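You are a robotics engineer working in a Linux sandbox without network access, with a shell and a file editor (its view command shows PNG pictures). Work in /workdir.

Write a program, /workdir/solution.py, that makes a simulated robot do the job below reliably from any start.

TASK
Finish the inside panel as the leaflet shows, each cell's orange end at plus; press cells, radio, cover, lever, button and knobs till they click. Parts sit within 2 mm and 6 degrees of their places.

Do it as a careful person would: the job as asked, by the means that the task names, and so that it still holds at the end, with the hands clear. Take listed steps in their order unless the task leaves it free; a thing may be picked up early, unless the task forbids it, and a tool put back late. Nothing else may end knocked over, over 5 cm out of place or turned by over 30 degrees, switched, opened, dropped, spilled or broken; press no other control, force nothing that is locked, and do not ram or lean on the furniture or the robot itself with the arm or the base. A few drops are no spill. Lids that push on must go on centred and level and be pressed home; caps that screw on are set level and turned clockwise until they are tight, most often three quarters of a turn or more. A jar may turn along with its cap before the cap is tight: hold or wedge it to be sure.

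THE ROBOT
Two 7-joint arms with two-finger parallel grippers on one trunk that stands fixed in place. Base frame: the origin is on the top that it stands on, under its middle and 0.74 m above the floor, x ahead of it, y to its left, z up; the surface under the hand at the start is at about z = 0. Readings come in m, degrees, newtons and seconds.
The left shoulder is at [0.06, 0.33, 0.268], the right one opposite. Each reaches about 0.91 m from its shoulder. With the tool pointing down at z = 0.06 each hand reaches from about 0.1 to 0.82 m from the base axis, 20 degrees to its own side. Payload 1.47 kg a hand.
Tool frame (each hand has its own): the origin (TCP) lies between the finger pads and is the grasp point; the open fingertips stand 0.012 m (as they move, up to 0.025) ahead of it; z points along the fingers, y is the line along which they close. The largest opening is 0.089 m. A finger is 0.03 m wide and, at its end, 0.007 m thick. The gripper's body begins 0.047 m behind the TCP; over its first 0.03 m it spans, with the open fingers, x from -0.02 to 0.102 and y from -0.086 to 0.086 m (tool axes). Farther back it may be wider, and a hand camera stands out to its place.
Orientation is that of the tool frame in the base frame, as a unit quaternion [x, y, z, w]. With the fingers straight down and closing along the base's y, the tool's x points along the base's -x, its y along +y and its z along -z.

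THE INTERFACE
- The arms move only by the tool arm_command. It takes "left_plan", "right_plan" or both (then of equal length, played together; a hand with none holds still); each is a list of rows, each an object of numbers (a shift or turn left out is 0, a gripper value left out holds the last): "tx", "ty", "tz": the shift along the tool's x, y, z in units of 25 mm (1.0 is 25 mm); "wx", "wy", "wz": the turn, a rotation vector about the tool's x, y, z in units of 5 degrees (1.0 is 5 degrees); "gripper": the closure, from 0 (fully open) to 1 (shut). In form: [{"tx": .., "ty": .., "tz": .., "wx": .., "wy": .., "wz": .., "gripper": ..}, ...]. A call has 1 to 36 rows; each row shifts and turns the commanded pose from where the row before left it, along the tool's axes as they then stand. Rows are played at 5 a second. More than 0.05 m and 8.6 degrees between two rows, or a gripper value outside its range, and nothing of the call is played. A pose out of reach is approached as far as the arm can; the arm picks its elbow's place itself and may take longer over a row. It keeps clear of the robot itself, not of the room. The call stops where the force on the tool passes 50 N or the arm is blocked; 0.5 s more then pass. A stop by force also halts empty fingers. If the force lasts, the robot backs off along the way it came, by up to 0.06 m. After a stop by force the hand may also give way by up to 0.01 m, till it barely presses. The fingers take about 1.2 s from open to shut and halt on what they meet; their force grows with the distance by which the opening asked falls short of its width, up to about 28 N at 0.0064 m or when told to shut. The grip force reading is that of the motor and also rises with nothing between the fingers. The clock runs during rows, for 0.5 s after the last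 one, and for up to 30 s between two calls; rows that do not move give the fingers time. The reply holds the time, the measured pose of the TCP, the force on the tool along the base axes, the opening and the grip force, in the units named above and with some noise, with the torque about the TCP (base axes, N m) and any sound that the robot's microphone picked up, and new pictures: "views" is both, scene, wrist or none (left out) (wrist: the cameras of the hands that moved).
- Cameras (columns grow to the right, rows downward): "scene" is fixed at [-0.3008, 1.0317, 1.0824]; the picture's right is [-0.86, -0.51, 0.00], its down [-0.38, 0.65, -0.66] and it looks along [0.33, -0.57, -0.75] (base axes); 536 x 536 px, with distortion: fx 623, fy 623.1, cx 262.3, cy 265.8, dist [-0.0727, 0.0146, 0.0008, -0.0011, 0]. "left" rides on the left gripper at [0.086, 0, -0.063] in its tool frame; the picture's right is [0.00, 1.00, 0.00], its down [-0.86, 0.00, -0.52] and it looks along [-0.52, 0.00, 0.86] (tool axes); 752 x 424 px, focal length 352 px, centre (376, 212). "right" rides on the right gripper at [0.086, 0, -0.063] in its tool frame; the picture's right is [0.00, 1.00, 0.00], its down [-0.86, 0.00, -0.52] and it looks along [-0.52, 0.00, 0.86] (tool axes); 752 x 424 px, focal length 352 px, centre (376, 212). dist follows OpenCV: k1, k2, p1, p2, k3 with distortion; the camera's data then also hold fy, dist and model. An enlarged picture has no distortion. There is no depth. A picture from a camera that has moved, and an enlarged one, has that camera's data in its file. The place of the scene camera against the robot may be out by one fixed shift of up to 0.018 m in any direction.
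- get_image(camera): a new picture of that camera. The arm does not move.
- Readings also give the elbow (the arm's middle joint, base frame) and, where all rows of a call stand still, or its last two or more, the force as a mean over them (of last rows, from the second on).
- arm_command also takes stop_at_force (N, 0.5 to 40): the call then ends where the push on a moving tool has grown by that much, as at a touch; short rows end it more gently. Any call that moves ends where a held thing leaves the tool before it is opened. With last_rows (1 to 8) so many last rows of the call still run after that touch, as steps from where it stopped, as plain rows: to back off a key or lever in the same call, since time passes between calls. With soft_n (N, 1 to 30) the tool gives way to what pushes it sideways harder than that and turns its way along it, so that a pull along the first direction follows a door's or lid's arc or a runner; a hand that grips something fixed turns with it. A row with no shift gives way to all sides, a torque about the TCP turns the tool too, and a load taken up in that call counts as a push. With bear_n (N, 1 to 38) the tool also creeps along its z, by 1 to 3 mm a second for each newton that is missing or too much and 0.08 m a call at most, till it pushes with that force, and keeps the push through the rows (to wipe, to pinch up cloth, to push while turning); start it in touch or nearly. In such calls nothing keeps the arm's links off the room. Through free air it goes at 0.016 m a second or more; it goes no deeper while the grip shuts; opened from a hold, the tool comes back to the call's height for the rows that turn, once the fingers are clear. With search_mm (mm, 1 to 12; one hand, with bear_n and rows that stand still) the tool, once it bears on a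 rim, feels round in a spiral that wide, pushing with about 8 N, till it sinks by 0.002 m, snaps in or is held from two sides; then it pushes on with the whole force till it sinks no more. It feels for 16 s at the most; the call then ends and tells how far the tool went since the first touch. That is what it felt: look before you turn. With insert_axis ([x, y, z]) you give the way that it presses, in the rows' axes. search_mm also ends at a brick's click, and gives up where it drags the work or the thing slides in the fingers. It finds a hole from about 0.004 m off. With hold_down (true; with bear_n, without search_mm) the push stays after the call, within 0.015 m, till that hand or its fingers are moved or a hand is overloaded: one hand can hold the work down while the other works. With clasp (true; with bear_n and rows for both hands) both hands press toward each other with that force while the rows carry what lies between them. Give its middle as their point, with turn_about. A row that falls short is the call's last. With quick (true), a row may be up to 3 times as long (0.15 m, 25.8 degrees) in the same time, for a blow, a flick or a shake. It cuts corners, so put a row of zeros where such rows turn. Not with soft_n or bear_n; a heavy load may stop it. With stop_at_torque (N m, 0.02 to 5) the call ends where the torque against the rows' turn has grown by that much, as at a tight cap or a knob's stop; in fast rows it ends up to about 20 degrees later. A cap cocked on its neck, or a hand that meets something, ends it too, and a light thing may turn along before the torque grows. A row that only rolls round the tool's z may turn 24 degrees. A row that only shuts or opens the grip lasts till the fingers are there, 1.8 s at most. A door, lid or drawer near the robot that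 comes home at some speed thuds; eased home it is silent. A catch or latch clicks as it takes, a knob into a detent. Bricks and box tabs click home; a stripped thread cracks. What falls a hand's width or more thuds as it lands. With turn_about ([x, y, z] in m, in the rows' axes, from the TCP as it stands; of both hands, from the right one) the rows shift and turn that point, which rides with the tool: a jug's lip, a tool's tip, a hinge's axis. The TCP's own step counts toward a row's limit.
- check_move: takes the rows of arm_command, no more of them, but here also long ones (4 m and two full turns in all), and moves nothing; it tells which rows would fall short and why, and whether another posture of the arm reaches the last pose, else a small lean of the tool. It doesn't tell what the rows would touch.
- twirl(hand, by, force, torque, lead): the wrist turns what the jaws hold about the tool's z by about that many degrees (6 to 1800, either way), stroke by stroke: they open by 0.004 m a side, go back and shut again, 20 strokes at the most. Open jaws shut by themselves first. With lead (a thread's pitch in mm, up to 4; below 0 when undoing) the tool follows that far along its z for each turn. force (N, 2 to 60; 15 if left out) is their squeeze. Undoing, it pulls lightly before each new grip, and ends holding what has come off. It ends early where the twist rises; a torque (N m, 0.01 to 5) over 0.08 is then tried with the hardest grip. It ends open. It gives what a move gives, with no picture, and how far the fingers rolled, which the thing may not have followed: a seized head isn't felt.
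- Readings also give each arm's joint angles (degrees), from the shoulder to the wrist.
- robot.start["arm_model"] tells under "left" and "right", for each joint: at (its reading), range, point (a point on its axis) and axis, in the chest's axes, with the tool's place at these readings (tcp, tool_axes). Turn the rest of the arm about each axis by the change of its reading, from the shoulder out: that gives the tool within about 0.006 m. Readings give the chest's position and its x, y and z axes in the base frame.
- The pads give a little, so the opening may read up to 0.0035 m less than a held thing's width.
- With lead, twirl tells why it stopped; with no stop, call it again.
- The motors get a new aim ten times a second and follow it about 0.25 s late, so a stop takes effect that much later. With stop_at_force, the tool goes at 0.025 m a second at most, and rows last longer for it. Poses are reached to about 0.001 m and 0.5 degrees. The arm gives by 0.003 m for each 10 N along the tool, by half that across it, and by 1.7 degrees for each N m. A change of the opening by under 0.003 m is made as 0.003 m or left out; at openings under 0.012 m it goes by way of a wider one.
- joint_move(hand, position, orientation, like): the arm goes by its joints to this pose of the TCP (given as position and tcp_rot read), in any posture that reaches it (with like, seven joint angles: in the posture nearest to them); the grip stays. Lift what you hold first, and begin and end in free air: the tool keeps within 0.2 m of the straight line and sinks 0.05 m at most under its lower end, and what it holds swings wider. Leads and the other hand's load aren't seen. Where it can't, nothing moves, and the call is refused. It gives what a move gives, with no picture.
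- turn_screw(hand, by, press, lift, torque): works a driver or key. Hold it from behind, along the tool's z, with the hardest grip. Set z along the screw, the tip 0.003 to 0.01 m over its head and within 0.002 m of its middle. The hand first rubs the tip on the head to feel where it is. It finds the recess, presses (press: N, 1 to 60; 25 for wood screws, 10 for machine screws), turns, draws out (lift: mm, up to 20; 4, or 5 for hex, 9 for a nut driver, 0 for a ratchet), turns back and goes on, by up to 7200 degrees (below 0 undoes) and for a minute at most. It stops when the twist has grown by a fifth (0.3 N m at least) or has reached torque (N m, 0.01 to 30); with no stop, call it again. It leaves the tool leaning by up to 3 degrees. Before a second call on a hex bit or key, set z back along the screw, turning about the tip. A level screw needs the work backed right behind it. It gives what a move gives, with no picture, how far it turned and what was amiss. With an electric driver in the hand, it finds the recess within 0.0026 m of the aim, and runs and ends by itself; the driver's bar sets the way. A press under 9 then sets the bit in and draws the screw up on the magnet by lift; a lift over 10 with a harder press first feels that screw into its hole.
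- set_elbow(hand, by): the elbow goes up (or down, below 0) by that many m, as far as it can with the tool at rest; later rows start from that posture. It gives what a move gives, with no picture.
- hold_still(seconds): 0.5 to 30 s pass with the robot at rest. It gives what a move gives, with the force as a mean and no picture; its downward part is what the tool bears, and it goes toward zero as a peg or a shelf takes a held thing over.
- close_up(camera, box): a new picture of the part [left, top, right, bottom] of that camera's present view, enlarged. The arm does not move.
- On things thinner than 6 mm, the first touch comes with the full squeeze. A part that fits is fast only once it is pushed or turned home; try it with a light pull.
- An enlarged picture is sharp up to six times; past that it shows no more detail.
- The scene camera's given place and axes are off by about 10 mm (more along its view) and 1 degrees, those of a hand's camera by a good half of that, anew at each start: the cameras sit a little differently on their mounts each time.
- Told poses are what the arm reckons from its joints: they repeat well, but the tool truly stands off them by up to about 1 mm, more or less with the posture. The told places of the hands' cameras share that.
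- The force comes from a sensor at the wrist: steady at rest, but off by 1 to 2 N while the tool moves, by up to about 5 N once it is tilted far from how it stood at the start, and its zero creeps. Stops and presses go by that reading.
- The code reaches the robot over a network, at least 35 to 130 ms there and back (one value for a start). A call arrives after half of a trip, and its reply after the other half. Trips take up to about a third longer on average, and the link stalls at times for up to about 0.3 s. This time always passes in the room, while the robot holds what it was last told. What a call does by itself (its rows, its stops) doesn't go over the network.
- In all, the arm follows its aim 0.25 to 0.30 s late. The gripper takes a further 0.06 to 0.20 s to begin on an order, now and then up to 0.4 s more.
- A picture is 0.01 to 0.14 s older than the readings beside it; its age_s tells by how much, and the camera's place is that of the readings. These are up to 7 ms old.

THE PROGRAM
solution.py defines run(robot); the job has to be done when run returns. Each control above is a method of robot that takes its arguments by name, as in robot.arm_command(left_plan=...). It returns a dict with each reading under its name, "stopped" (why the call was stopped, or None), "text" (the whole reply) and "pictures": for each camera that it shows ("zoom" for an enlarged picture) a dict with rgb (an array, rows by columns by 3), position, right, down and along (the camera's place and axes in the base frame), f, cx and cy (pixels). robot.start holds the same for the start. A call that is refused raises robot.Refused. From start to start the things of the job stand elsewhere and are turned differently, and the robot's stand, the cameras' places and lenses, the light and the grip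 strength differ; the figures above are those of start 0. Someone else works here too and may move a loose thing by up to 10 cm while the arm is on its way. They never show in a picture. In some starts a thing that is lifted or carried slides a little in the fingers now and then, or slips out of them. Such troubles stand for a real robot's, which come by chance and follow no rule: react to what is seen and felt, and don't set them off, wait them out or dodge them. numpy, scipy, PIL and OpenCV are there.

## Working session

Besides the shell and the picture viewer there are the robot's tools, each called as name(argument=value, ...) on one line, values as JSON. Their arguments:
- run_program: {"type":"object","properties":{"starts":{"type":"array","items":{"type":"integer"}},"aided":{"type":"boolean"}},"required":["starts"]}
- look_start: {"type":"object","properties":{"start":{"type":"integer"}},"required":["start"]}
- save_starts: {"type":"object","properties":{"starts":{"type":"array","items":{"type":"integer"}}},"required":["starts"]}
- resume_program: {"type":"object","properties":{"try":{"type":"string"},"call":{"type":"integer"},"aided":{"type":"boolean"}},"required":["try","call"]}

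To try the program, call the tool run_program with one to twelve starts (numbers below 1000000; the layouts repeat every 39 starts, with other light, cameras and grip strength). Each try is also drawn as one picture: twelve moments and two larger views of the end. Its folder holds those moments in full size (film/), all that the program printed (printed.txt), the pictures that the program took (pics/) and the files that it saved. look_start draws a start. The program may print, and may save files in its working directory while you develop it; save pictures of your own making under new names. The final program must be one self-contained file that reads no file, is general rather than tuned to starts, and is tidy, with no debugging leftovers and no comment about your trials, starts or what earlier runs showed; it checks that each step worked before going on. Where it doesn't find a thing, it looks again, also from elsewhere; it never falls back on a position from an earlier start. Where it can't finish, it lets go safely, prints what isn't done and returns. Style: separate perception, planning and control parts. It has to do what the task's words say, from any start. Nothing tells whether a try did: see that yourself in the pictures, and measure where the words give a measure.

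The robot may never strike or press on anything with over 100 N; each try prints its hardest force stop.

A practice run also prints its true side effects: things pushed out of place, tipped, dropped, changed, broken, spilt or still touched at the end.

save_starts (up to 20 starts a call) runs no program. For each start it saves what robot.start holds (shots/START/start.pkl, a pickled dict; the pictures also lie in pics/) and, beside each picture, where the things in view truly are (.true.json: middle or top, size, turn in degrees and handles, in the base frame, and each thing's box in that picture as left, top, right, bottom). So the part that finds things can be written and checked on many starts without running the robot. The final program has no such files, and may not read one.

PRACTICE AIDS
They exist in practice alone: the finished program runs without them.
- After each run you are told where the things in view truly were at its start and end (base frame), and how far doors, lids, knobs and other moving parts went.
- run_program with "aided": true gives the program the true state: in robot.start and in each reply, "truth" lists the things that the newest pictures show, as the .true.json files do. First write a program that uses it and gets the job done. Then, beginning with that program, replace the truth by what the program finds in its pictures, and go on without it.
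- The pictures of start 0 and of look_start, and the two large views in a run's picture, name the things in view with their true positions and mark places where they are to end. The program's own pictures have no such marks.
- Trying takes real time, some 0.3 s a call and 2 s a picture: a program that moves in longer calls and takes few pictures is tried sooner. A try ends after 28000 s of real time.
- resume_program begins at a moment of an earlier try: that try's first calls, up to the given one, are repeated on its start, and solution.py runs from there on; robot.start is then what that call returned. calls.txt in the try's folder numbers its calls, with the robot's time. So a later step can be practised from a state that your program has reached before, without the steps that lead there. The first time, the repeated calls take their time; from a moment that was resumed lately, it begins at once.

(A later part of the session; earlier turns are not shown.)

```bash
cd /workdir; cat src/c2_chart.py src/c3_parts.py
```

```text
# ======================================================================================
# Perception: a chart of the table, the furniture on it and the patches that may be parts
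# ======================================================================================

MAT_SPREAD, BOARD_SPREAD = np.array([0.13, 0.07, 0.5]), np.array([0.2, 0.16, 0.7])


def find_mount(views, gaps):
    """The camera's true pose on its hand, from pictures of the fingers at several gaps."""
    sights = [(view.placed(CAMERA), finger_shape(round(gap, 1), True)) for view, gap in zip(views, gaps)]
    fit = max((fit_shape(sights, CAMERA @ shift(0, y, z) @ inverse(CAMERA), (7, 7, 10, 0.7, 0.7, 0.7), CAMERA, 9, 150)
               for y in (-6, 6) for z in (-15, 0, 15)), key=lambda fit: fit.support)
    fit = fit_shape(sights, fit.pose, (2, 2, 2, 0.6, 0.6, 0.6), fit.pose @ CAMERA, 1.5)
    return inverse(fit.pose) @ CAMERA, fit.support


def unlike(view, ground, spread):
    """How far each pixel's colour is from that of the ground around it; under 1 it counts as ground."""
    if ground.sum() < 200:
        return np.full(ground.shape, 9.0)
    colour, ground = view.colour[::4, ::4], ground[::4, ::4]
    usual = background = np.median(colour[ground], axis=0)
    for tolerance in (2.2, 1.0):
        weight = (ground & (norm((colour - background) / spread) < tolerance))[..., None]
        sums = cv2.GaussianBlur(np.dstack([colour * weight, weight]).astype(np.float32), (0, 0), 8 * view.focal / FOCAL)
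        background = (sums[..., :3] + 0.002 * usual) / (sums[..., 3:] + 0.002)
    return norm((view.colour - cv2.resize(background, view.size)) / spread)


def foreign(view, furniture):
    """For each pixel: 0 where it looks like the mat or a board, 1 where it doesn't, NaN where neither is to be seen."""
    placed = [(thing.shape, thing.pose) for thing in furniture]
    boards = view.cover([item for item in placed if item[0] in BOARDS], 3)
    free = ~view.cover([item for item in placed if item[0] not in BOARDS] + view.blockers, 3)
    blue = view.colour[..., 0] > 0.35
    away = unlike(view, free & blue & ~boards, MAT_SPREAD)
    away = np.where(boards, np.minimum(away, unlike(view, free & boards & ~blue, BOARD_SPREAD)), away)
    return np.where(free, np.clip(away - 0.6, 0, 1), np.nan).astype(np.float32)


class Chart:
    """The table from above as some views show it, leaving out what the given things explain."""
    PITCH, CORNER, SIZE = 2.0, np.array([-200, -960]), (510, 960)

    def __init__(self, views, things, level=8.0):
        places = np.stack(np.indices(self.SIZE), axis=-1) * self.PITCH + self.CORNER
        places = np.dstack([places, np.full(self.SIZE, level)])
        self.seen, self.strange = np.zeros(self.SIZE), np.zeros(self.SIZE)
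        self.hues = {hue: np.zeros(self.SIZE) for hue in HUES}
        for view in views:
            pixels = view.project(places)
            strange = view.sample(foreign(view, things), pixels)
            weight = (np.isfinite(strange) & view.holds(pixels, 2)) * unit(view.eye - places)[..., 2] ** 4
            strange = np.nan_to_num(strange) * weight
            self.seen += weight
            self.strange += strange
            for hue, total in self.hues.items():
                total += HUES[hue](view.sample(view.colour, pixels)) * strange
        self.share = self.strange / np.maximum(self.seen, 1e-6)
        self.bare = (self.seen > 0) & (self.share < 0.3)

    def place(self, cells):
        return np.asarray(cells) * self.PITCH + self.CORNER

    def inside(self, outline):
        cells = ((outline - self.CORNER) / self.PITCH).round().astype(np.int32)
        return cv2.fillConvexPoly(np.zeros(self.SIZE, np.uint8), cv2.convexHull(cells[:, ::-1].copy()), 1) > 0

    def table(self):
        """The outline of the mat."""
        regions, _ = ndimage.label(ndimage.binary_opening(self.bare, iterations=4))
        areas = np.bincount(regions.ravel())[1:]
        places = self.place(np.argwhere(np.isin(regions, 1 + np.flatnonzero(areas > 0.1 * areas.max()))))
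        return places[ConvexHull(places).vertices]

    def patches(self, table, keen=False):
        """What may be parts; when keen, fainter and smaller spots count too."""
        strange = (self.share > (0.3 if keen else 0.55)) & ndimage.binary_erosion(self.inside(table), iterations=3)
        strange = ndimage.binary_opening(ndimage.binary_closing(strange), np.ones((2, 2) if keen else (3, 3)))
        regions, count = ndimage.label(strange)
        found = []
        for region in (regions == k for k in range(1, count + 1)):
            if region.sum() * self.PITCH ** 2 > (60 if keen else 110):
                place, size, angle = cv2.minAreaRect(self.place(np.argwhere(region)).astype(np.float32))
                hues = {hue: total[region].sum() / self.strange[region].sum() for hue, total in self.hues.items()}
                if min(size) > 7 or cv2.pointPolygonTest(table.astype(np.float32), place, True) > 20:
                    found.append(Patch(shift(*place) @ turn(Z, angle), size, hues))
        return found


def best_rectangle(evidence, size, rim=12):
    """Where on the chart a rectangle with evidence inside and none around it lies best."""
    small = cv2.resize(evidence.astype(np.float32), None, fx=0.5, fy=0.5, interpolation=cv2.INTER_AREA)
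    pitch, best = 2 * Chart.PITCH, (-np.inf, None)
    half = int(norm(np.add(size, 2 * rim)) / 2 / pitch) + 1
    grid = np.stack(np.mgrid[-half:half + 1, -half:half + 1], axis=-1) * pitch
    for angle in range(-90, 90, 3):
        beyond = (np.abs(grid @ turn(Z, angle)[:2, :2]) - np.divide(size, 2)).max(axis=-1)
        inner, ring = beyond < 0, (beyond >= 0) & (beyond < rim)
        border = inner & (beyond > -rim)
        scores = cv2.filter2D(small, -1, inner / inner.sum() + 0.5 * (border / border.sum() - ring / ring.sum()),
                              borderType=cv2.BORDER_CONSTANT)
        cell = np.unravel_index(scores.argmax(), scores.shape)
        if scores[cell] > best[0]:
            best = scores[cell], shift(*(np.multiply(cell, pitch) + Chart.PITCH / 2 + Chart.CORNER)) @ turn(Z, angle)
    return best


def find_furniture(views, known):
    """The table's outline, and those of the easel, the fixture and the two boards that are newly found."""
    chart = Chart(views, known, level=5)
    table = chart.table()
    evidence = np.where(chart.inside(table), np.where(chart.seen > 0, 2 * chart.share - 1, 0), -0.2)
    things = []
    for shape, height in ((EASEL, 0), (FIXTURE, HOUSING_TOP), (PARTS_BOARD, 0), (CELL_BOARD, 0)):
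        if any(thing.shape is shape for thing in known):
            continue
        score, T = best_rectangle(evidence, (shape.high - shape.low)[:2])
        fits = []
        for angle in (0, 180):
            start = T @ turn(Z, angle) @ shift(*-shape.middle[:2], height)
            if shape is not EASEL or start[0, 0] > 0:
                sights = [(view, HOUSING if shape is FIXTURE else shape) for view in views]
                fits.append(fit_shape(sights, start, (6, 6, 0, 0, 0, 2), reach=10))
        fit = max(fits, key=lambda fit: fit.support)
        if score > 0.8:
            things += [Thing(shape, fit.pose)] + [Thing(HOUSING, fit.pose)] * (shape is FIXTURE)
            evidence[chart.inside(carry(fit.pose, shape.corners)[:, :2])] = -1
    return table, things
# ======================================================================================
# Perception: which part lies at a place, and how
# ======================================================================================

def turned_down(direction):
    return pose(rotation=Rotation.align_vectors([-Z], [direction])[0].as_matrix())


def poses_on_level(kind, downs):
    """The part with each direction that makes a difference pointing down, its middle over the origin."""
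    distinct = []
    for down in downs:
        if all((carry(kind.turns, down) @ other).max() < 0.96 for other in distinct):
            distinct.append(down)
    return [shift(*-carry(T, kind.shape.middle)[:2], -carry(T, kind.shape.corners)[:, 2].min()) @ T
            for T in map(turned_down, distinct)]


@functools.cache
def resting_poses(kind):
    """The ways in which a part can lie on a level surface."""
    corners = kind.shape.corners - kind.filling.mean(axis=0)
    faces = ConvexHull(corners).equations
    tipped = unit(at_height(circle(0.1, 12), -1))
    return poses_on_level(kind, [down for *down, offset in faces[np.argsort(-faces[:, 3])]
                                 if (corners @ (tipped @ turned_down(down)[:3, :3]).T).max(axis=0).min() > 0.02 - offset])


@functools.cache
def leaning_poses(kind, count=110):
    """The ways in which it can lie against something, evenly spread."""
    heights, angles = np.linspace(-0.99, 0.99, count), np.arange(count) * np.pi * (3 - np.sqrt(5))
    return poses_on_level(kind, np.c_[np.sqrt(1 - heights[:, None] ** 2) * np.c_[np.cos(angles), np.sin(angles)], heights])


def ring_round(mask, width):
    return (cv2.dilate(mask.astype(np.uint8), np.ones((2 * width + 1,) * 2)) > 0) & ~mask


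def evidence_picture(view):
    """Three layers: two for the way in which an edge runs at each pixel, one for whether it is foreign."""
    down, right = np.gradient(cv2.GaussianBlur(view.tone, (0, 0), 0.9), axis=(0, 1))
    doubled = np.dstack([(down ** 2 - right ** 2).sum(axis=2), -2 * (down * right).sum(axis=2)])
    slope = np.sqrt(norm(doubled))
    plain = slope / (slope + 5) * (1 - view.taken)
    layers = np.dstack([unit(doubled) * plain[..., None], np.nan_to_num(view.foreign, nan=0.5) * (1 - view.taken)])
    return cv2.GaussianBlur(layers.astype(np.float32), (0, 0), 1.8)


def template(view, shape, T):
    """What the evidence picture should show of a shape at this pose."""
    index, rim = shape.seen_from(carry(inverse(T), view.eye))
    points = carry(T, shape.points[index])
    pixels = view.project(points)
    x, y = ((view.project(points + shape.tangents[index] @ T[:3, :3].T * 0.1) - pixels) * (1 + rim[:, None])).T
    lengths = np.hypot(x, y) + 1e-9
    layers = np.zeros((*view.size[::-1], 3), np.float32)
    columns, rows = np.clip(pixels.round().astype(int), 0, view.size - 1).T
    np.add.at(layers[..., :2], (rows, columns), np.c_[x * x - y * y, 2 * x * y] / lengths[:, None] / lengths.sum())
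    inside = view.cover([(shape, T)])
    ring = ring_round(inside, 4)
    layers[..., 2] = 0.5 * (inside / inside.sum() - ring / ring.sum())
    return layers


def guesses(view, kind, rests, place, reach):
    """Rough poses for a part that lies in one of the given ways within reach of a place, the likeliest first."""
    pitch = kind.shape.radius / 40
    slack = int(reach / pitch)
    near = view.window(place + 10 * Z, pitch, 54)
    picture = evidence_picture(view.window(place + 10 * Z, pitch, 54 + slack))
    found = []
    for rest in rests:
        middle = near.on_level(near.size // 2, place[2] + carry(rest, kind.shape.middle)[2])
        period = 360 // kind.order if abs(rest[2, :3] @ kind.axis) > 0.99 else 360
        trials = []
        for yaw in range(0, period, 10):
            T = shift(*middle[:2], place[2]) @ turn(Z, yaw) @ rest
            scores = cv2.matchTemplate(picture, template(near, kind.shape, T), cv2.TM_CCORR)
            for _ in range(3 if slack > 60 else 1):
                _, score, _, corner = cv2.minMaxLoc(scores)
                cv2.circle(scores, corner, 40, -9, cv2.FILLED)
                trials.append((score, yaw, shift(*near.on_level(near.size // 2 + corner - slack, middle[2]) - middle) @ T))
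        for handicap in (0, 0.05, 0.1):
            if trials:
                score, yaw, T = max(trials, key=lambda trial: trial[0])
                found.append((score - handicap, T))
                trials = [trial for trial in trials if 25 < (trial[1] - yaw) % period < period - 25
                          or norm(carry(trial[2] - T, kind.shape.middle)) > 0.8 * kind.shape.radius]
    return [T for _, T in sorted(found, key=lambda guess: -guess[0])]


def badge_evidence(view, kind, T):
    """Up to 1 each for seeing the part's badge where the pose has it and for missing it at the other end."""
    total = 0.0
    for sign, end in ((1, T), (-1, T @ kind.badge.flip)):
        points = carry(end, kind.badge.points)
        seen = view.holds(view.project(points)) & ~view.blocked(points, 0.5)
        seen &= ~kind.shape.hides(carry(inverse(T), points), carry(inverse(T), view.eye), -0.02)
        pixels = view.project(points[seen])
        if seen.mean() > 0.2 and np.linalg.eigvalsh(np.cov(pixels.T))[0] > 2:
            colour = view.sample(view.colour, pixels)
            shown = 5 * (HUES[kind.badge.hue](colour).mean() if kind.badge.hue else norm(colour[:, ::2].std(axis=0)))
            total += sign * np.clip(2 * shown - 1, -1, 1)
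    return total


def standing_out(view, kind, T):
    """Up to 0.25 where the pose covers what is foreign; less for each hue that the part shouldn't or should have."""
    inside = view.cover([(kind.shape, T)])
    ring = ring_round(inside, int(3 * view.focal / view.depth(T[:3, 3])) + 1)
    within, around = (np.r_[np.nan_to_num(view.foreign[mask & (view.taken == 0)], nan=unknown), [0.5] * 50].mean()
                      for mask, unknown in ((inside, 0.75), (ring, 0.25)))
    colour = view.colour[inside & (view.taken == 0)]
    shares = {hue: test(colour).sum() / max(len(colour), 1) for hue, test in HUES.items()}
    wrong = sum(share < 0.08 if hue == kind.hue else hue != 'blue' and share > 0.15 for hue, share in shares.items())
    return 0.25 * (within - around) - 0.3 * wrong


@dataclass
class Match:
    kind: Kind
    pose: np.ndarray
    quality: float              # above GOOD_MATCH for a part that is really there
    weight: float               # grows with how much of the picture the part explains
    leaning: bool = False


GOOD_MATCH = 0.6
STRAY_REACH = 40.0


def match(view, kind, start, spread, reach):
    fit = fit_shape([(view, kind.shape)], start, spread, shift(*carry(start, kind.shape.middle)), reach, most=250)
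    if not fit.length:
        return Match(kind, start, 0.0, 0.0)
    points = carry(fit.pose, kind.shape.points[kind.shape.seen_from(carry(inverse(fit.pose), view.eye))[0]])
    in_sight = (view.holds(view.project(points)) & ~view.blocked(points)).mean()
    quality = ((fit.support + fit.outline) / 2 + standing_out(view, kind, fit.pose)) * min(1, in_sight / 0.4)
    return Match(kind, kind.upright(fit.pose), quality, np.sqrt(fit.length) * (quality - 0.35))


def heaviest(matches, count):
    return sorted(matches, key=lambda found: -found.weight)[:count]


def laid_down(view, found, world):
    """The match with the part resting on the level under it, in the way that is nearest to how it seemed."""
    kind, middle = found.kind, carry(found.pose, found.kind.shape.middle)
    downs = -np.concatenate([rest @ kind.turns for rest in resting_poses(kind)])[:, 2, :3] @ found.pose[:3, :3].T
    down = downs[downs[:, 2].argmin()]
    if kind.order > 4 and 5 < tilt_of(found.pose[:3, :3] @ kind.axis) < 175:
        across = unit(np.cross(found.pose[:3, :3] @ kind.axis, Z))
        down = unit(down - across * (down @ across))
    T = shift(*middle) @ turned_down(down) @ shift(*-middle) @ found.pose
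    corners = carry(T, kind.shape.corners)
    low = corners[:, 2].min()
    level = np.median(world.level_at(corners[corners[:, 2] < low + 1, :2]))
    start = shift(*view.on_level(view.project(middle), middle[2] + level - low) - middle) @ T
    return match(view, kind, start, (1, 1, 0.2, 0.3, 0.3, 2), 1.5)


def settled(view, found, world):
    """A rough match made exact: the part rests on the level under it, unless it plainly leans on something."""
    kind, lying = found.kind, laid_down(view, found, world)
    leaning = match(view, kind, lying.pose, (2, 2, 2, 6, 6, 4), kind.shape.radius / 6)
    leaning = match(view, kind, leaning.pose, (1, 1, 1, 3, 3, 2), 2)
    lying, = heaviest([lying, laid_down(view, leaning, world)], 1)
    uneven = np.ptp(world.ground_under(carry(lying.pose, kind.shape.points[::7]))) > 1.5
    tilted = tilt_of((leaning.pose @ inverse(lying.pose))[:3, 2]) > (2 if uneven else 4)
    return replace(leaning, leaning=True) if tilted and leaning.quality > lying.quality + (0.04 if uneven else 0.12) else lying


def recognise(view, patch, kinds, world):
    """The best match in one view for one of the kinds resting at a patch, or None."""
    place = np.r_[patch.pose[:2, 3], world.level_at(patch.pose[None, :2, 3])]
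    rough = [match(view, kind, T, (2, 2, 0.3, 0.3, 0.3, 5), kind.shape.radius / 8) for kind in kinds
             for T in guesses(view, kind, resting_poses(kind), place, 10 + abs(kind.shape.radius - norm(patch.size) / 2))[:7]]
    exact = [settled(view, found, world) for found in heaviest(rough, 3)]
    return max((found for found in exact if found.quality > GOOD_MATCH), key=lambda found: found.weight, default=None)


def pinned_down(found, view, across):
    """A match from one view, its distance and its tilt set right by a view from another side."""
    kind, middle = found.kind, carry(found.pose, found.kind.shape.middle)
    ray, sights = unit(middle - view.eye), [(view, kind.shape), (across, kind.shape)]
    frames = [shift(*middle + way * ray) @ inverse(turned_down(ray)) for way in (0, -10, 10, -20, 20, -30, 30)]
    fit = max((fit_shape(sights, shift(*frame[:3, 3] - middle) @ found.pose, (1, 1, 5, 4, 4, 2), frame, 6, most=120)
               for frame in frames), key=lambda fit: fit.support)
    fit = fit_shape(sights, fit.pose, (2, 2, 2, 5, 5, 5), shift(*carry(fit.pose, kind.shape.middle)), 2.5, most=250)
    both = [match(each, kind, fit.pose, (0.5, 0.5, 0.5, 0, 0, 0), 1) for each in (view, across)]
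    return Match(kind, kind.upright(fit.pose), np.mean([m.quality for m in both]), sum(m.weight for m in both), True)


def seat_under(kind, T, world):
    """The free seat that a part lies squarely in or just above, if any."""
    for seat in (seat @ spin for seat in world.free_seats(kind) for spin in kind.turns):
        distance, angle = apart(world.housing.pose @ seat, T)
        if norm((T - world.housing.pose @ seat)[:2, 3]) < 3.5 and angle < 9 and distance < kind.lead:
            return seat
    return None


def possible(found, world):
    """Whether a part can be there: it neither hangs in the air nor lies inside something, other than its socket."""
    kind, points = found.kind, carry(found.pose, np.r_[found.kind.shape.points[::7], found.kind.shape.corners])
    over = points[:, 2] - world.ground_under(points)
    ends = [found.pose] + ([found.pose @ kind.badge.flip] if kind.badge else [])
    return over.min() < 4 and over.max(axis=0).min() > -4 or any(
        norm((T - world.housing.pose @ seat)[:2, 3]) < 6 and abs(T[2, 2]) > 0.85 and T[2, 3] > HOUSING_TOP + seat[2, 3] - 3
        for T in ends for seat in world.free_seats(kind))


def search(views, patch, kind, world):
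    """The match on which two views agree for a part that lies anyhow near a patch, in a seat perhaps; or None."""
    place, reach = patch.pose[:2, 3], STRAY_REACH if patch.stray else 10 + abs(kind.shape.radius - norm(patch.size) / 2)
    levels = world.level_at(place + np.r_[circle(reach, 8), circle(2 * reach, 16)])
    levels = (levels.min(), levels.max()) if np.ptp(levels) > 15 else (np.median(levels),)
    seats = [shift(z=height) @ world.housing.pose @ seat @ spin for seat in world.free_seats(kind)
             for height in np.linspace(0, kind.lead, 3) for spin in kind.turns[:1 if kind.order > 4 else 2]]
    seats = [T for T in seats if norm(T[:2, 3] - place) < reach + kind.shape.radius]
    best, ways = Match(kind, np.eye(4), 0.0, 0.0), [(resting_poses(kind), 12), (leaning_poses(kind), 20)]
    for (rests, count), (view, across) in itertools.product(ways[:len(patch.looks) - 1], (views[::-1], views)):
        starts = [T for level in levels for T in guesses(view, kind, rests, np.r_[place, level], reach)[:count]]
        rough = [match(view, kind, T, (2, 2, 2, 7, 7, 6), kind.shape.radius / 5) for T in starts + seats]
        exact = [pinned_down(found, view, across) for found in heaviest(rough, 4)]
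        best, = heaviest([found for found in exact if possible(found, world)] + [best], 1)
        if best.quality > GOOD_MATCH + 0.1:
            break
    if best.quality < GOOD_MATCH:
        return None
    lying = laid_down(views[-1], best, world)
    near = norm(carry(lying.pose, kind.shape.corners) - carry(best.pose, kind.shape.corners)).max() < 4
    return lying if near and lying.quality > best.quality - 0.08 else best


def right_way_round(views, found):
    """The match, turned end for end if the badge says so; None if the views don't tell."""
    if not found.kind.badge:
        return found
    evidence = sum(badge_evidence(view, found.kind, found.pose) for view in views)
    if abs(evidence) < 0.4:
        return None
    turned = found.pose @ (found.kind.badge.flip if evidence < 0 else np.eye(4))
    return replace(found, pose=match(views[-1], found.kind, turned, (0.5, 0.5, 0.2, 0.3, 0.3, 1), 1).pose)


def confirm(view, thing):
    """The pose of a loose part as a new view shows it, or None if it is no longer there."""
    spread = (2, 2, 1, 2, 2, 2) if thing.leaning else (3, 3, 0.2, 0.3, 0.3, 3)
    found = match(view, thing.kind, thing.pose, spread, 6)
    turned = thing.kind.badge and badge_evidence(view, thing.kind, found.pose) < -0.4
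    return found.pose if found.quality > GOOD_MATCH - (0.15 if thing.leaning else 0.08) and not turned else None


def find_in_hand(view, tool, load, slack=1.0):
    """The pose in the tool of a held part, which may have slid or swivelled between the pads."""
    pads = tool @ shift(z=tip_reach(load.width) - 4)
    sights, start = [(view, load.kind.shape)], tool @ load.in_tool
    held = fit_shape(sights, start, np.array([0.6, 0.3, 0.6, 0.5, 3, 2]) * slack, pads, 2.5 * slack)
    slid = fit_shape(sights, start, (4, 0.3 * slack, 4, 0.5 * slack, 12, 2), pads, 12)
    slid = fit_shape(sights, slid.pose, (1, 0.3, 1, 0.5, 3, 2), pads, 2.5)
    return inverse(tool) @ (slid if slid.support > held.support + 0.1 else held).pose


def find_socket(views, housing, seat, base=None):
    """Where a seat lies, from ever closer views of the housing and of the part that forms its socket, if any."""
    for view, doubt in zip(views, (2.0, 0.7)):
        fit = fit_shape([(view, HOUSING)], housing, np.array([1, 1, 0, 0, 0, 0.2]) * doubt,
                        housing @ shift(y=seat[1, 3]), 2 * doubt)
        housing = fit.pose if fit.support > 0.25 else housing
    if base is None:
        return housing, housing @ seat
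    view = copy.copy(views[-1])
    view.blockers = [(shape, T) for shape, T in view.blockers if shape is not base.kind.shape]
    start = housing @ base.seat
    fit = fit_shape([(view, base.shape)], start, (0.5, 0.5, 0.1, 0.1, 0.1, 0.7), housing @ seat, 1.5)
    return housing, (fit.pose if fit.support > 0.4 else start) @ inverse(base.seat) @ seat
```

```bash
cd /workdir; cat src/d1_grips.py src/d2_room.py
```

```text
# ======================================================================================
# Planning: the ways to hold a part
# ======================================================================================

@dataclass(eq=False)
class Grip:
    tool: np.ndarray            # the tool's pose in the part's frame
    width: float
    cost: float = 0.0


def grips_on(pinch, body, hub, bite):
    """Every way in which the pads cover enough of the pinch's faces while the hand stays off the body."""
    faces = lattice((-pinch.half[0], 0, -pinch.half[1]), (pinch.half[0], 0, pinch.half[1]), 1.5)
    body, hub = carry(inverse(pinch.frame), body), carry(inverse(pinch.frame), hub)
    beside = np.abs(body[:, 1]) - pinch.width / 2
    for angle in pinch.leans:
        lean = turn(Y, angle)
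        face, solid = faces @ lean[:3, :3], body @ lean[:3, :3]
        side = np.abs(face[:, 0]).max() + 16
        asides = [sign * (side - inside) for inside in (7, 12, 20, 32) for sign in (1, -1) if side > inside + 4]
        for aside in [0.0] + asides:
            inset = 15 - np.abs(face[:, 0] - aside)
            under = np.abs(solid[:, 0] - aside) < 17
            in_plate, in_bar = under & (beside > 0.3) & (beside < 11), under & (beside > 7) & (beside < 18)
            deepest = min(solid[in_plate, 2].min(initial=99) - 0.8, solid[in_bar, 2].min(initial=99) + 5,
                          solid[:, 2].min() + 45)
            if inset.max() < 2:
                continue
            first = face[inset >= 2, 2].min()
            for tip in np.unique(np.minimum(first + bite + np.array([0, 1.2, 2.5, 4, 6, 9, 13, 19]), deepest)):
                covered = np.minimum(inset + 1, tip - face[:, 2])
                patch = face[covered >= 0.25 * bite]
                if covered.max() < bite - 0.1 or (span := norm(np.ptp(patch, axis=0))) < 2:
                    continue
                arm = norm((patch.mean(axis=0) - hub @ lean[:3, :3])[[0, 2]])
                cost = 4 * bite / min(covered.max(), 3 * bite) + 8 / min(span, 20) + 0.06 * (arm + abs(aside))
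                tool = pinch.frame @ lean @ shift(aside, 0, tip - tip_reach(pinch.width))
                yield Grip(tool, pinch.width, pinch.cost + cost)
                yield Grip(tool @ turn(Z, 180), pinch.width, pinch.cost + cost)


@functools.cache
def grips_of(kind):
    body = np.r_[kind.filling, kind.shape.points[::3]]
    hub = kind.axis * (kind.filling.mean(axis=0) @ kind.axis)
    grips = (grip for pinch in kind.pinches for grip in grips_on(pinch, body, hub, kind.bite))
    return sorted(grips, key=lambda grip: grip.cost)


def wider(width, by):
    return min(width + by, FULL_GAP)


def side_by_side(giving, taking):
    """Whether a second hand can come and take the part with its grip, and the first one leave."""
    between = inverse(giving.tool) @ taking.tool
    givers = hand_boxes(giving.width, wider(giving.width, 8))
    fingers, rest = hand_skin(taking.width, wider(taking.width, 8))
    for step, backs in ((23, [(0, 0)]), (2, [(0, 0), (0, 15), (0, 40), (15, 0), (40, 0)])):
        for giver_back, taker_back in backs:
            T = shift(z=giver_back) @ between @ shift(z=-taker_back)
            near, far = carry(T, fingers[::step]), carry(T, rest[::step])
            if (box_distance(givers[0], near) < 3 or box_distance(givers[1], near) < 8
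                    or box_distance(givers[0], far) < 8 or box_distance(givers[1], far) < 20):
                return False
    return True
# ======================================================================================
# Planning: free room for the hands and ways for the arms
# ======================================================================================

OTHER = {'left': 'right', 'right': 'left'}
SIDE = {'left': 1, 'right': -1}
JOINT_WEIGHTS = np.array([1, 1, 0.8, 0.8, 0.5, 0.5, 0.3])
GUARD = np.array([0, 10, 32, 26, 26, 26, 26, 0])       # the room that the robot itself keeps round each link
TUCKS = ((-15, 140), (-30, 135), (-20, 115))            # shoulder and elbow angles that draw the hand in and up


class Relief:
    """The heights of the things on the table, one for each square millimetre."""
    CORNER, SIZE = np.array([-300, -1000]), np.array([1200, 2000])

    def __init__(self, things, finger_room):
        heights = np.zeros(self.SIZE, np.float32)
        for thing in things:
            for solid in thing.solids:
                cells = self.cell(carry(thing.pose, solid.corners))
                (x0, y0), (x1, y1) = cells.min(axis=0), cells.max(axis=0) + 1
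                places = np.stack(np.mgrid[x0:x1, y0:y1], axis=-1) + self.CORNER
                heights[x0:x1, y0:y1] = np.maximum(heights[x0:x1, y0:y1], solid.roof(thing.pose, places))
        self.heights = heights
        self.for_fingers = cv2.dilate(heights, np.ones((2 * finger_room + 1,) * 2)) + 0.4
        self.for_body = cv2.dilate(heights, np.ones((13, 13))) + 6

    def cell(self, points):
        return np.clip((points[..., :2] - self.CORNER + 0.5).astype(int), 0, self.SIZE - 1)

    def over(self, heights, points):
        """How far each point lies above the given heights."""
        cells = self.cell(points)
        return points[..., 2] - heights[cells[..., 0], cells[..., 1]]

    def admits(self, tool, gap, opened, back=60):
        """Whether the hand has room at this pose and on its straight way there."""
        fingers, rest = hand_skin(gap, opened)
        tools = np.array([tool @ shift(z=-way) for way in np.linspace(0, back, 1 if tool[2, 2] < -0.99 else 5)])
        return all(self.over(heights, carry(tools, points)).min() > 0 for heights, points in (
            (self.for_fingers, fingers[::17]), (self.for_body, rest), (self.for_fingers, fingers)))

    def may_admit(self, tools, gaps):
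        """A quick first test of many tool poses by their fingertips alone."""
        tips = block((-13.5, 0, 13.5), (-1, 1), (1,)) * np.c_[np.ones(len(gaps)), gaps / 2 + 3, tip_reach(gaps)][:, None]
        return self.over(self.for_fingers, carry(tools, tips)).min(axis=-1) > 0


def hull_planes(thing):
    """The planes of a few simple convex hulls round a thing."""
    hulls = [thing.shape] if thing.kind else thing.shape.solids
    for hull in hulls:
        planes = getattr(hull, 'planes', ())
        if not 0 < len(planes) <= 10:
            planes = np.c_[np.r_[np.eye(3), -np.eye(3)], np.r_[-hull.corners.max(axis=0), hull.corners.min(axis=0)]]
        yield planes @ inverse(thing.pose)


def load_balls(kind, in_tool):
    """Balls round a part in the fingers."""
    centres = carry(in_tool, lattice(kind.shape.low + 3, kind.shape.high - 3, 25))
    return np.c_[centres, np.full(len(centres), 7)]


class Space:
    """The room of one arm among the things on the table, for one or more postures of the other arm."""

    def __init__(self, arm, on_tool, things, others):
        self.arm, self.on_tool = arm, on_tool
        self.other_centres, radii, links = others
        self.other_radii = radii + GUARD[links]
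        hulls = [planes for thing in things if thing.shape is not ARM_FOOT for planes in hull_planes(thing)]
        self.planes = np.concatenate(hulls).astype(np.float32)
        self.firsts = np.cumsum([0] + [len(planes) for planes in hulls[:-1]])

    def clearance(self, postures, hand_too=True):
        """The least free distance for each posture of the other arm and of this; the hand may be left to a relief."""
        centres, radii, links = self.arm.balls(postures, self.on_tool)
        centres = centres.astype(np.float32)
        moving, hand = (links >= 2) & (hand_too | (links < 7)), links == 7
        heights = centres[:, moving] @ self.planes[:, :3].T + self.planes[:, 3]
        world = np.minimum(np.maximum.reduceat(heights, self.firsts, axis=2).min(axis=2), centres[:, moving, 2])
        least = (world - radii[moving]).min(axis=1)
        for inner, outer, guard in ((links <= 1, links >= 5, 0), (links <= 2, hand, 1), (np.isin(links, (3, 4)), hand, 0)):
            guarded = (radii + guard * GUARD[links])[inner]
            least = np.minimum(least, ball_gap(centres[:, inner], guarded, centres[:, outer], radii[outer]))
        return np.minimum(least, self.from_other(centres, radii))

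    def from_other(self, centres, radii):
        return np.array([ball_gap(centres, radii, other[None], self.other_radii) for other in self.other_centres])

    def crowds(self, posture):
        """Whether this posture is in the way of each posture of the other arm."""
        return self.from_other(*self.arm.balls(posture[None], self.on_tool)[:2])[:, 0] < 5

    def postures(self, tools):
        """For each tool pose a few postures, shape (n, k, 7), and whether they reach it."""
        arm, tools = self.arm, np.asarray(tools)
        wrists = tools[:, :3, 3] - 200 * tools[:, :3, 2] - arm.foot
        bearing = np.degrees(np.arctan2(wrists[:, 1], wrists[:, 0])) * arm.sense
        styles = np.array([(0, 10, 0, 120, 0, 70, 0), (0, 10, 0, 120, 100, 80, 0), (0, 10, 0, 120, -100, 80, 0),
                           (50, 20, -50, 140, 0, 60, 0), (-50, 20, 50, 140, 0, 60, 0),
                           (20, -20, -20, 150, 150, -60, 0), (-20, -20, 20, 150, -150, -60, 0)])
        seeds = (styles + bearing[:, None, None] * np.eye(7)[0]).reshape(-1, 7)
        targets = np.repeat(tools, len(styles), axis=0)
        turned = arm.tool(seeds)[:, :3, :3].transpose(0, 2, 1) @ targets[:, :3, :3]
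        roll = np.arctan2(turned[:, 1, 0] - turned[:, 0, 1], turned[:, 0, 0] + turned[:, 1, 1])
        seeds[:, 6] = np.degrees(roll) * arm.sense
        postures, reached = arm.solve(targets, seeds)
        return postures.reshape(len(tools), -1, 7), reached.reshape(len(tools), -1)

    def strain(self, postures):
        """How far a posture is from an easy one."""
        return (np.abs(postures[..., 2]) / 60 + np.abs(postures[..., 4]) / 120 + np.clip(25 - postures[..., 5], 0, 40) / 7
                + np.maximum(0, 22 - self.arm.slack(postures)) / 8 + np.maximum(0, 45 - postures[..., 3]) / 15)

    def stands(self, ways, hand_too=False, bother=0.0):
        """For each list of tool poses: the postures along it, their cost (infinite where none do), and which
        of the other arm's postures suits them best; bother is the cost of each of those."""
        ways = np.asarray(ways)
        postures, usable = self.postures(ways[:, 0])
        which = np.nonzero(usable)[0]
        paths, costs, rests = np.zeros((*ways.shape[:2], 7)), np.full(len(ways), np.inf), np.zeros(len(ways), int)
        if not len(which):
            return paths, costs, rests
        steps, least = [postures[usable]], np.full((len(self.other_centres), len(which)), np.inf)
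        for k in range(ways.shape[1]):
            if k:
                step, reached = self.arm.solve(ways[which, k], steps[-1], rounds=10, relax=0)
                least[:, ~reached | (np.abs(step - steps[0]).max(axis=1) > 45)] = 0
                steps.append(step)
            least = np.minimum(least, self.clearance(steps[-1], hand_too))
        steps = np.stack(steps, axis=1)
        tight = np.where(least > 6, np.maximum(0, 30 - least) / 8 + np.reshape(bother, (-1, 1)), np.inf)
        cost = self.strain(steps).max(axis=1) + tight.min(axis=0)
        for k in np.flatnonzero(cost < np.inf):
            if cost[k] < costs[which[k]]:
                paths[which[k]], costs[which[k]], rests[which[k]] = steps[k], cost[k], tight[:, k].argmin()
        return paths, costs, rests

    def route(self, start, goal, trail=(), low=False, margin=25.0):
        """Postures to pass, by straight lines in the joints, from start to goal; None if no way is found.
        The trail that led to the start may serve again. A low way keeps near the table where it can."""
        ends = np.array([start, goal])
        at_ends = self.clearance(ends)[0]

        def free(postures):
            away = np.abs(postures[:, None] - ends) @ JOINT_WEIGHTS
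            return self.clearance(postures)[0] > np.minimum(margin, (at_ends - 2 + away / 2).min(axis=1))

        def open_line(a, b):
            line = np.linspace(a, b, int(np.abs(b - a) @ JOINT_WEIGHTS / 2) + 3)
            places = self.arm.tool(line)[:, :3, 3]
            chord = np.linspace(places[0], places[-1], len(line))
            plain = norm(places - chord).max() < 150 and places[:, 2].min() > places[[0, -1], 2].min() - 35
            return plain and free(line[::6]).all() and free(line).all()

        if open_line(start, goal):
            return [goal]
        way = None
        for nodes in itertools.accumulate(self.waypoints(ends, trail), lambda old, new: np.r_[old, new]):
            usable = free(nodes) & (self.arm.slack(nodes) > 4) & (nodes[:, 5] > min(15, *ends[:, 5]) - 1)
            nodes = np.r_[ends, nodes[usable]]
            tolls = low * np.maximum(0, self.arm.tool(nodes)[:, 2, 3] - 150) / 2
            found = shortest_way(nodes, tolls, open_line)
            way = list(nodes[found]) if found else way
            if found and tolls[found[:-1]].sum() < 40:
                break
        return way or (self.route(start, goal, trail, low, margin / 2) if margin > 15 else None)

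    def waypoints(self, ends, trail):
        """Yields postures that a way may pass: the usual ones, then some low over the table, then any."""
        raised, _ = self.arm.solve(np.array([shift(z=z) @ tool for z in (50, 120, 220) for tool in self.arm.tool(ends)]),
                                   np.tile(ends, (3, 1)), relax=0)
        tucked = [(swing, shoulder, 0, elbow, 0, 180 - shoulder - elbow, roll) for shoulder, elbow in TUCKS
                  for swing, *_, roll in np.linspace(*ends, 5)]
        yield np.r_[raised, (raised[::2] + raised[1::2]) / 2, tucked, np.reshape(trail, (-1, 7))]
        random = np.random.default_rng(0)
        between = ends[0] + np.clip(random.uniform(-0.3, 1.3, (400, 1)), 0, 1) * (ends[1] - ends[0])
        tools = self.arm.tool(between[:100])
        tools[:, :3, 3] = np.c_[random.normal(tools[:, :2, 3], 70), random.uniform(100, 200, len(tools))]
        yield self.arm.solve(tools, between[:100], relax=0)[0]
        yield between + random.uniform(0, 1, (400, 1)) ** 2 * random.normal((0, -25, 0, -15, 0, 15, 0), 30, (400, 7))


def shortest_way(nodes, tolls, open_line):
    """The nodes to pass from the first to the second; only the lines that seem to be of use are tested."""
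    lengths, checked = norm((nodes[:, None] - nodes) * JOINT_WEIGHTS) ** 1.1 + 25 + tolls, set()
    for _ in range(400):
        before = dijkstra(lengths, indices=0, return_predecessors=True)[1]
        path = [1]
        while path[0] > 0:
            path.insert(0, before[path[0]])
        if path[0] < 0:
            break
        for a, b in zip(path, path[1:]):
            if (a, b) not in checked and not open_line(nodes[a], nodes[b]):
                lengths[a, b] = lengths[b, a] = 0
                lengths[:, [a, b]] *= 1.05
                break
            checked.add((a, b))
        else:
            return path[1:]
    return None


def ball_gap(centres, radii, others, other_radii):
    """The least distance between two sets of balls, for each of n pairs of sets."""
    squares = ((centres ** 2).sum(axis=2)[..., None] + (others ** 2).sum(axis=2)[:, None]
               - 2 * centres @ others.transpose(0, 2, 1))
    return (np.sqrt(np.maximum(squares, 0)) - radii[:, None] - other_radii).min(axis=(1, 2))
```

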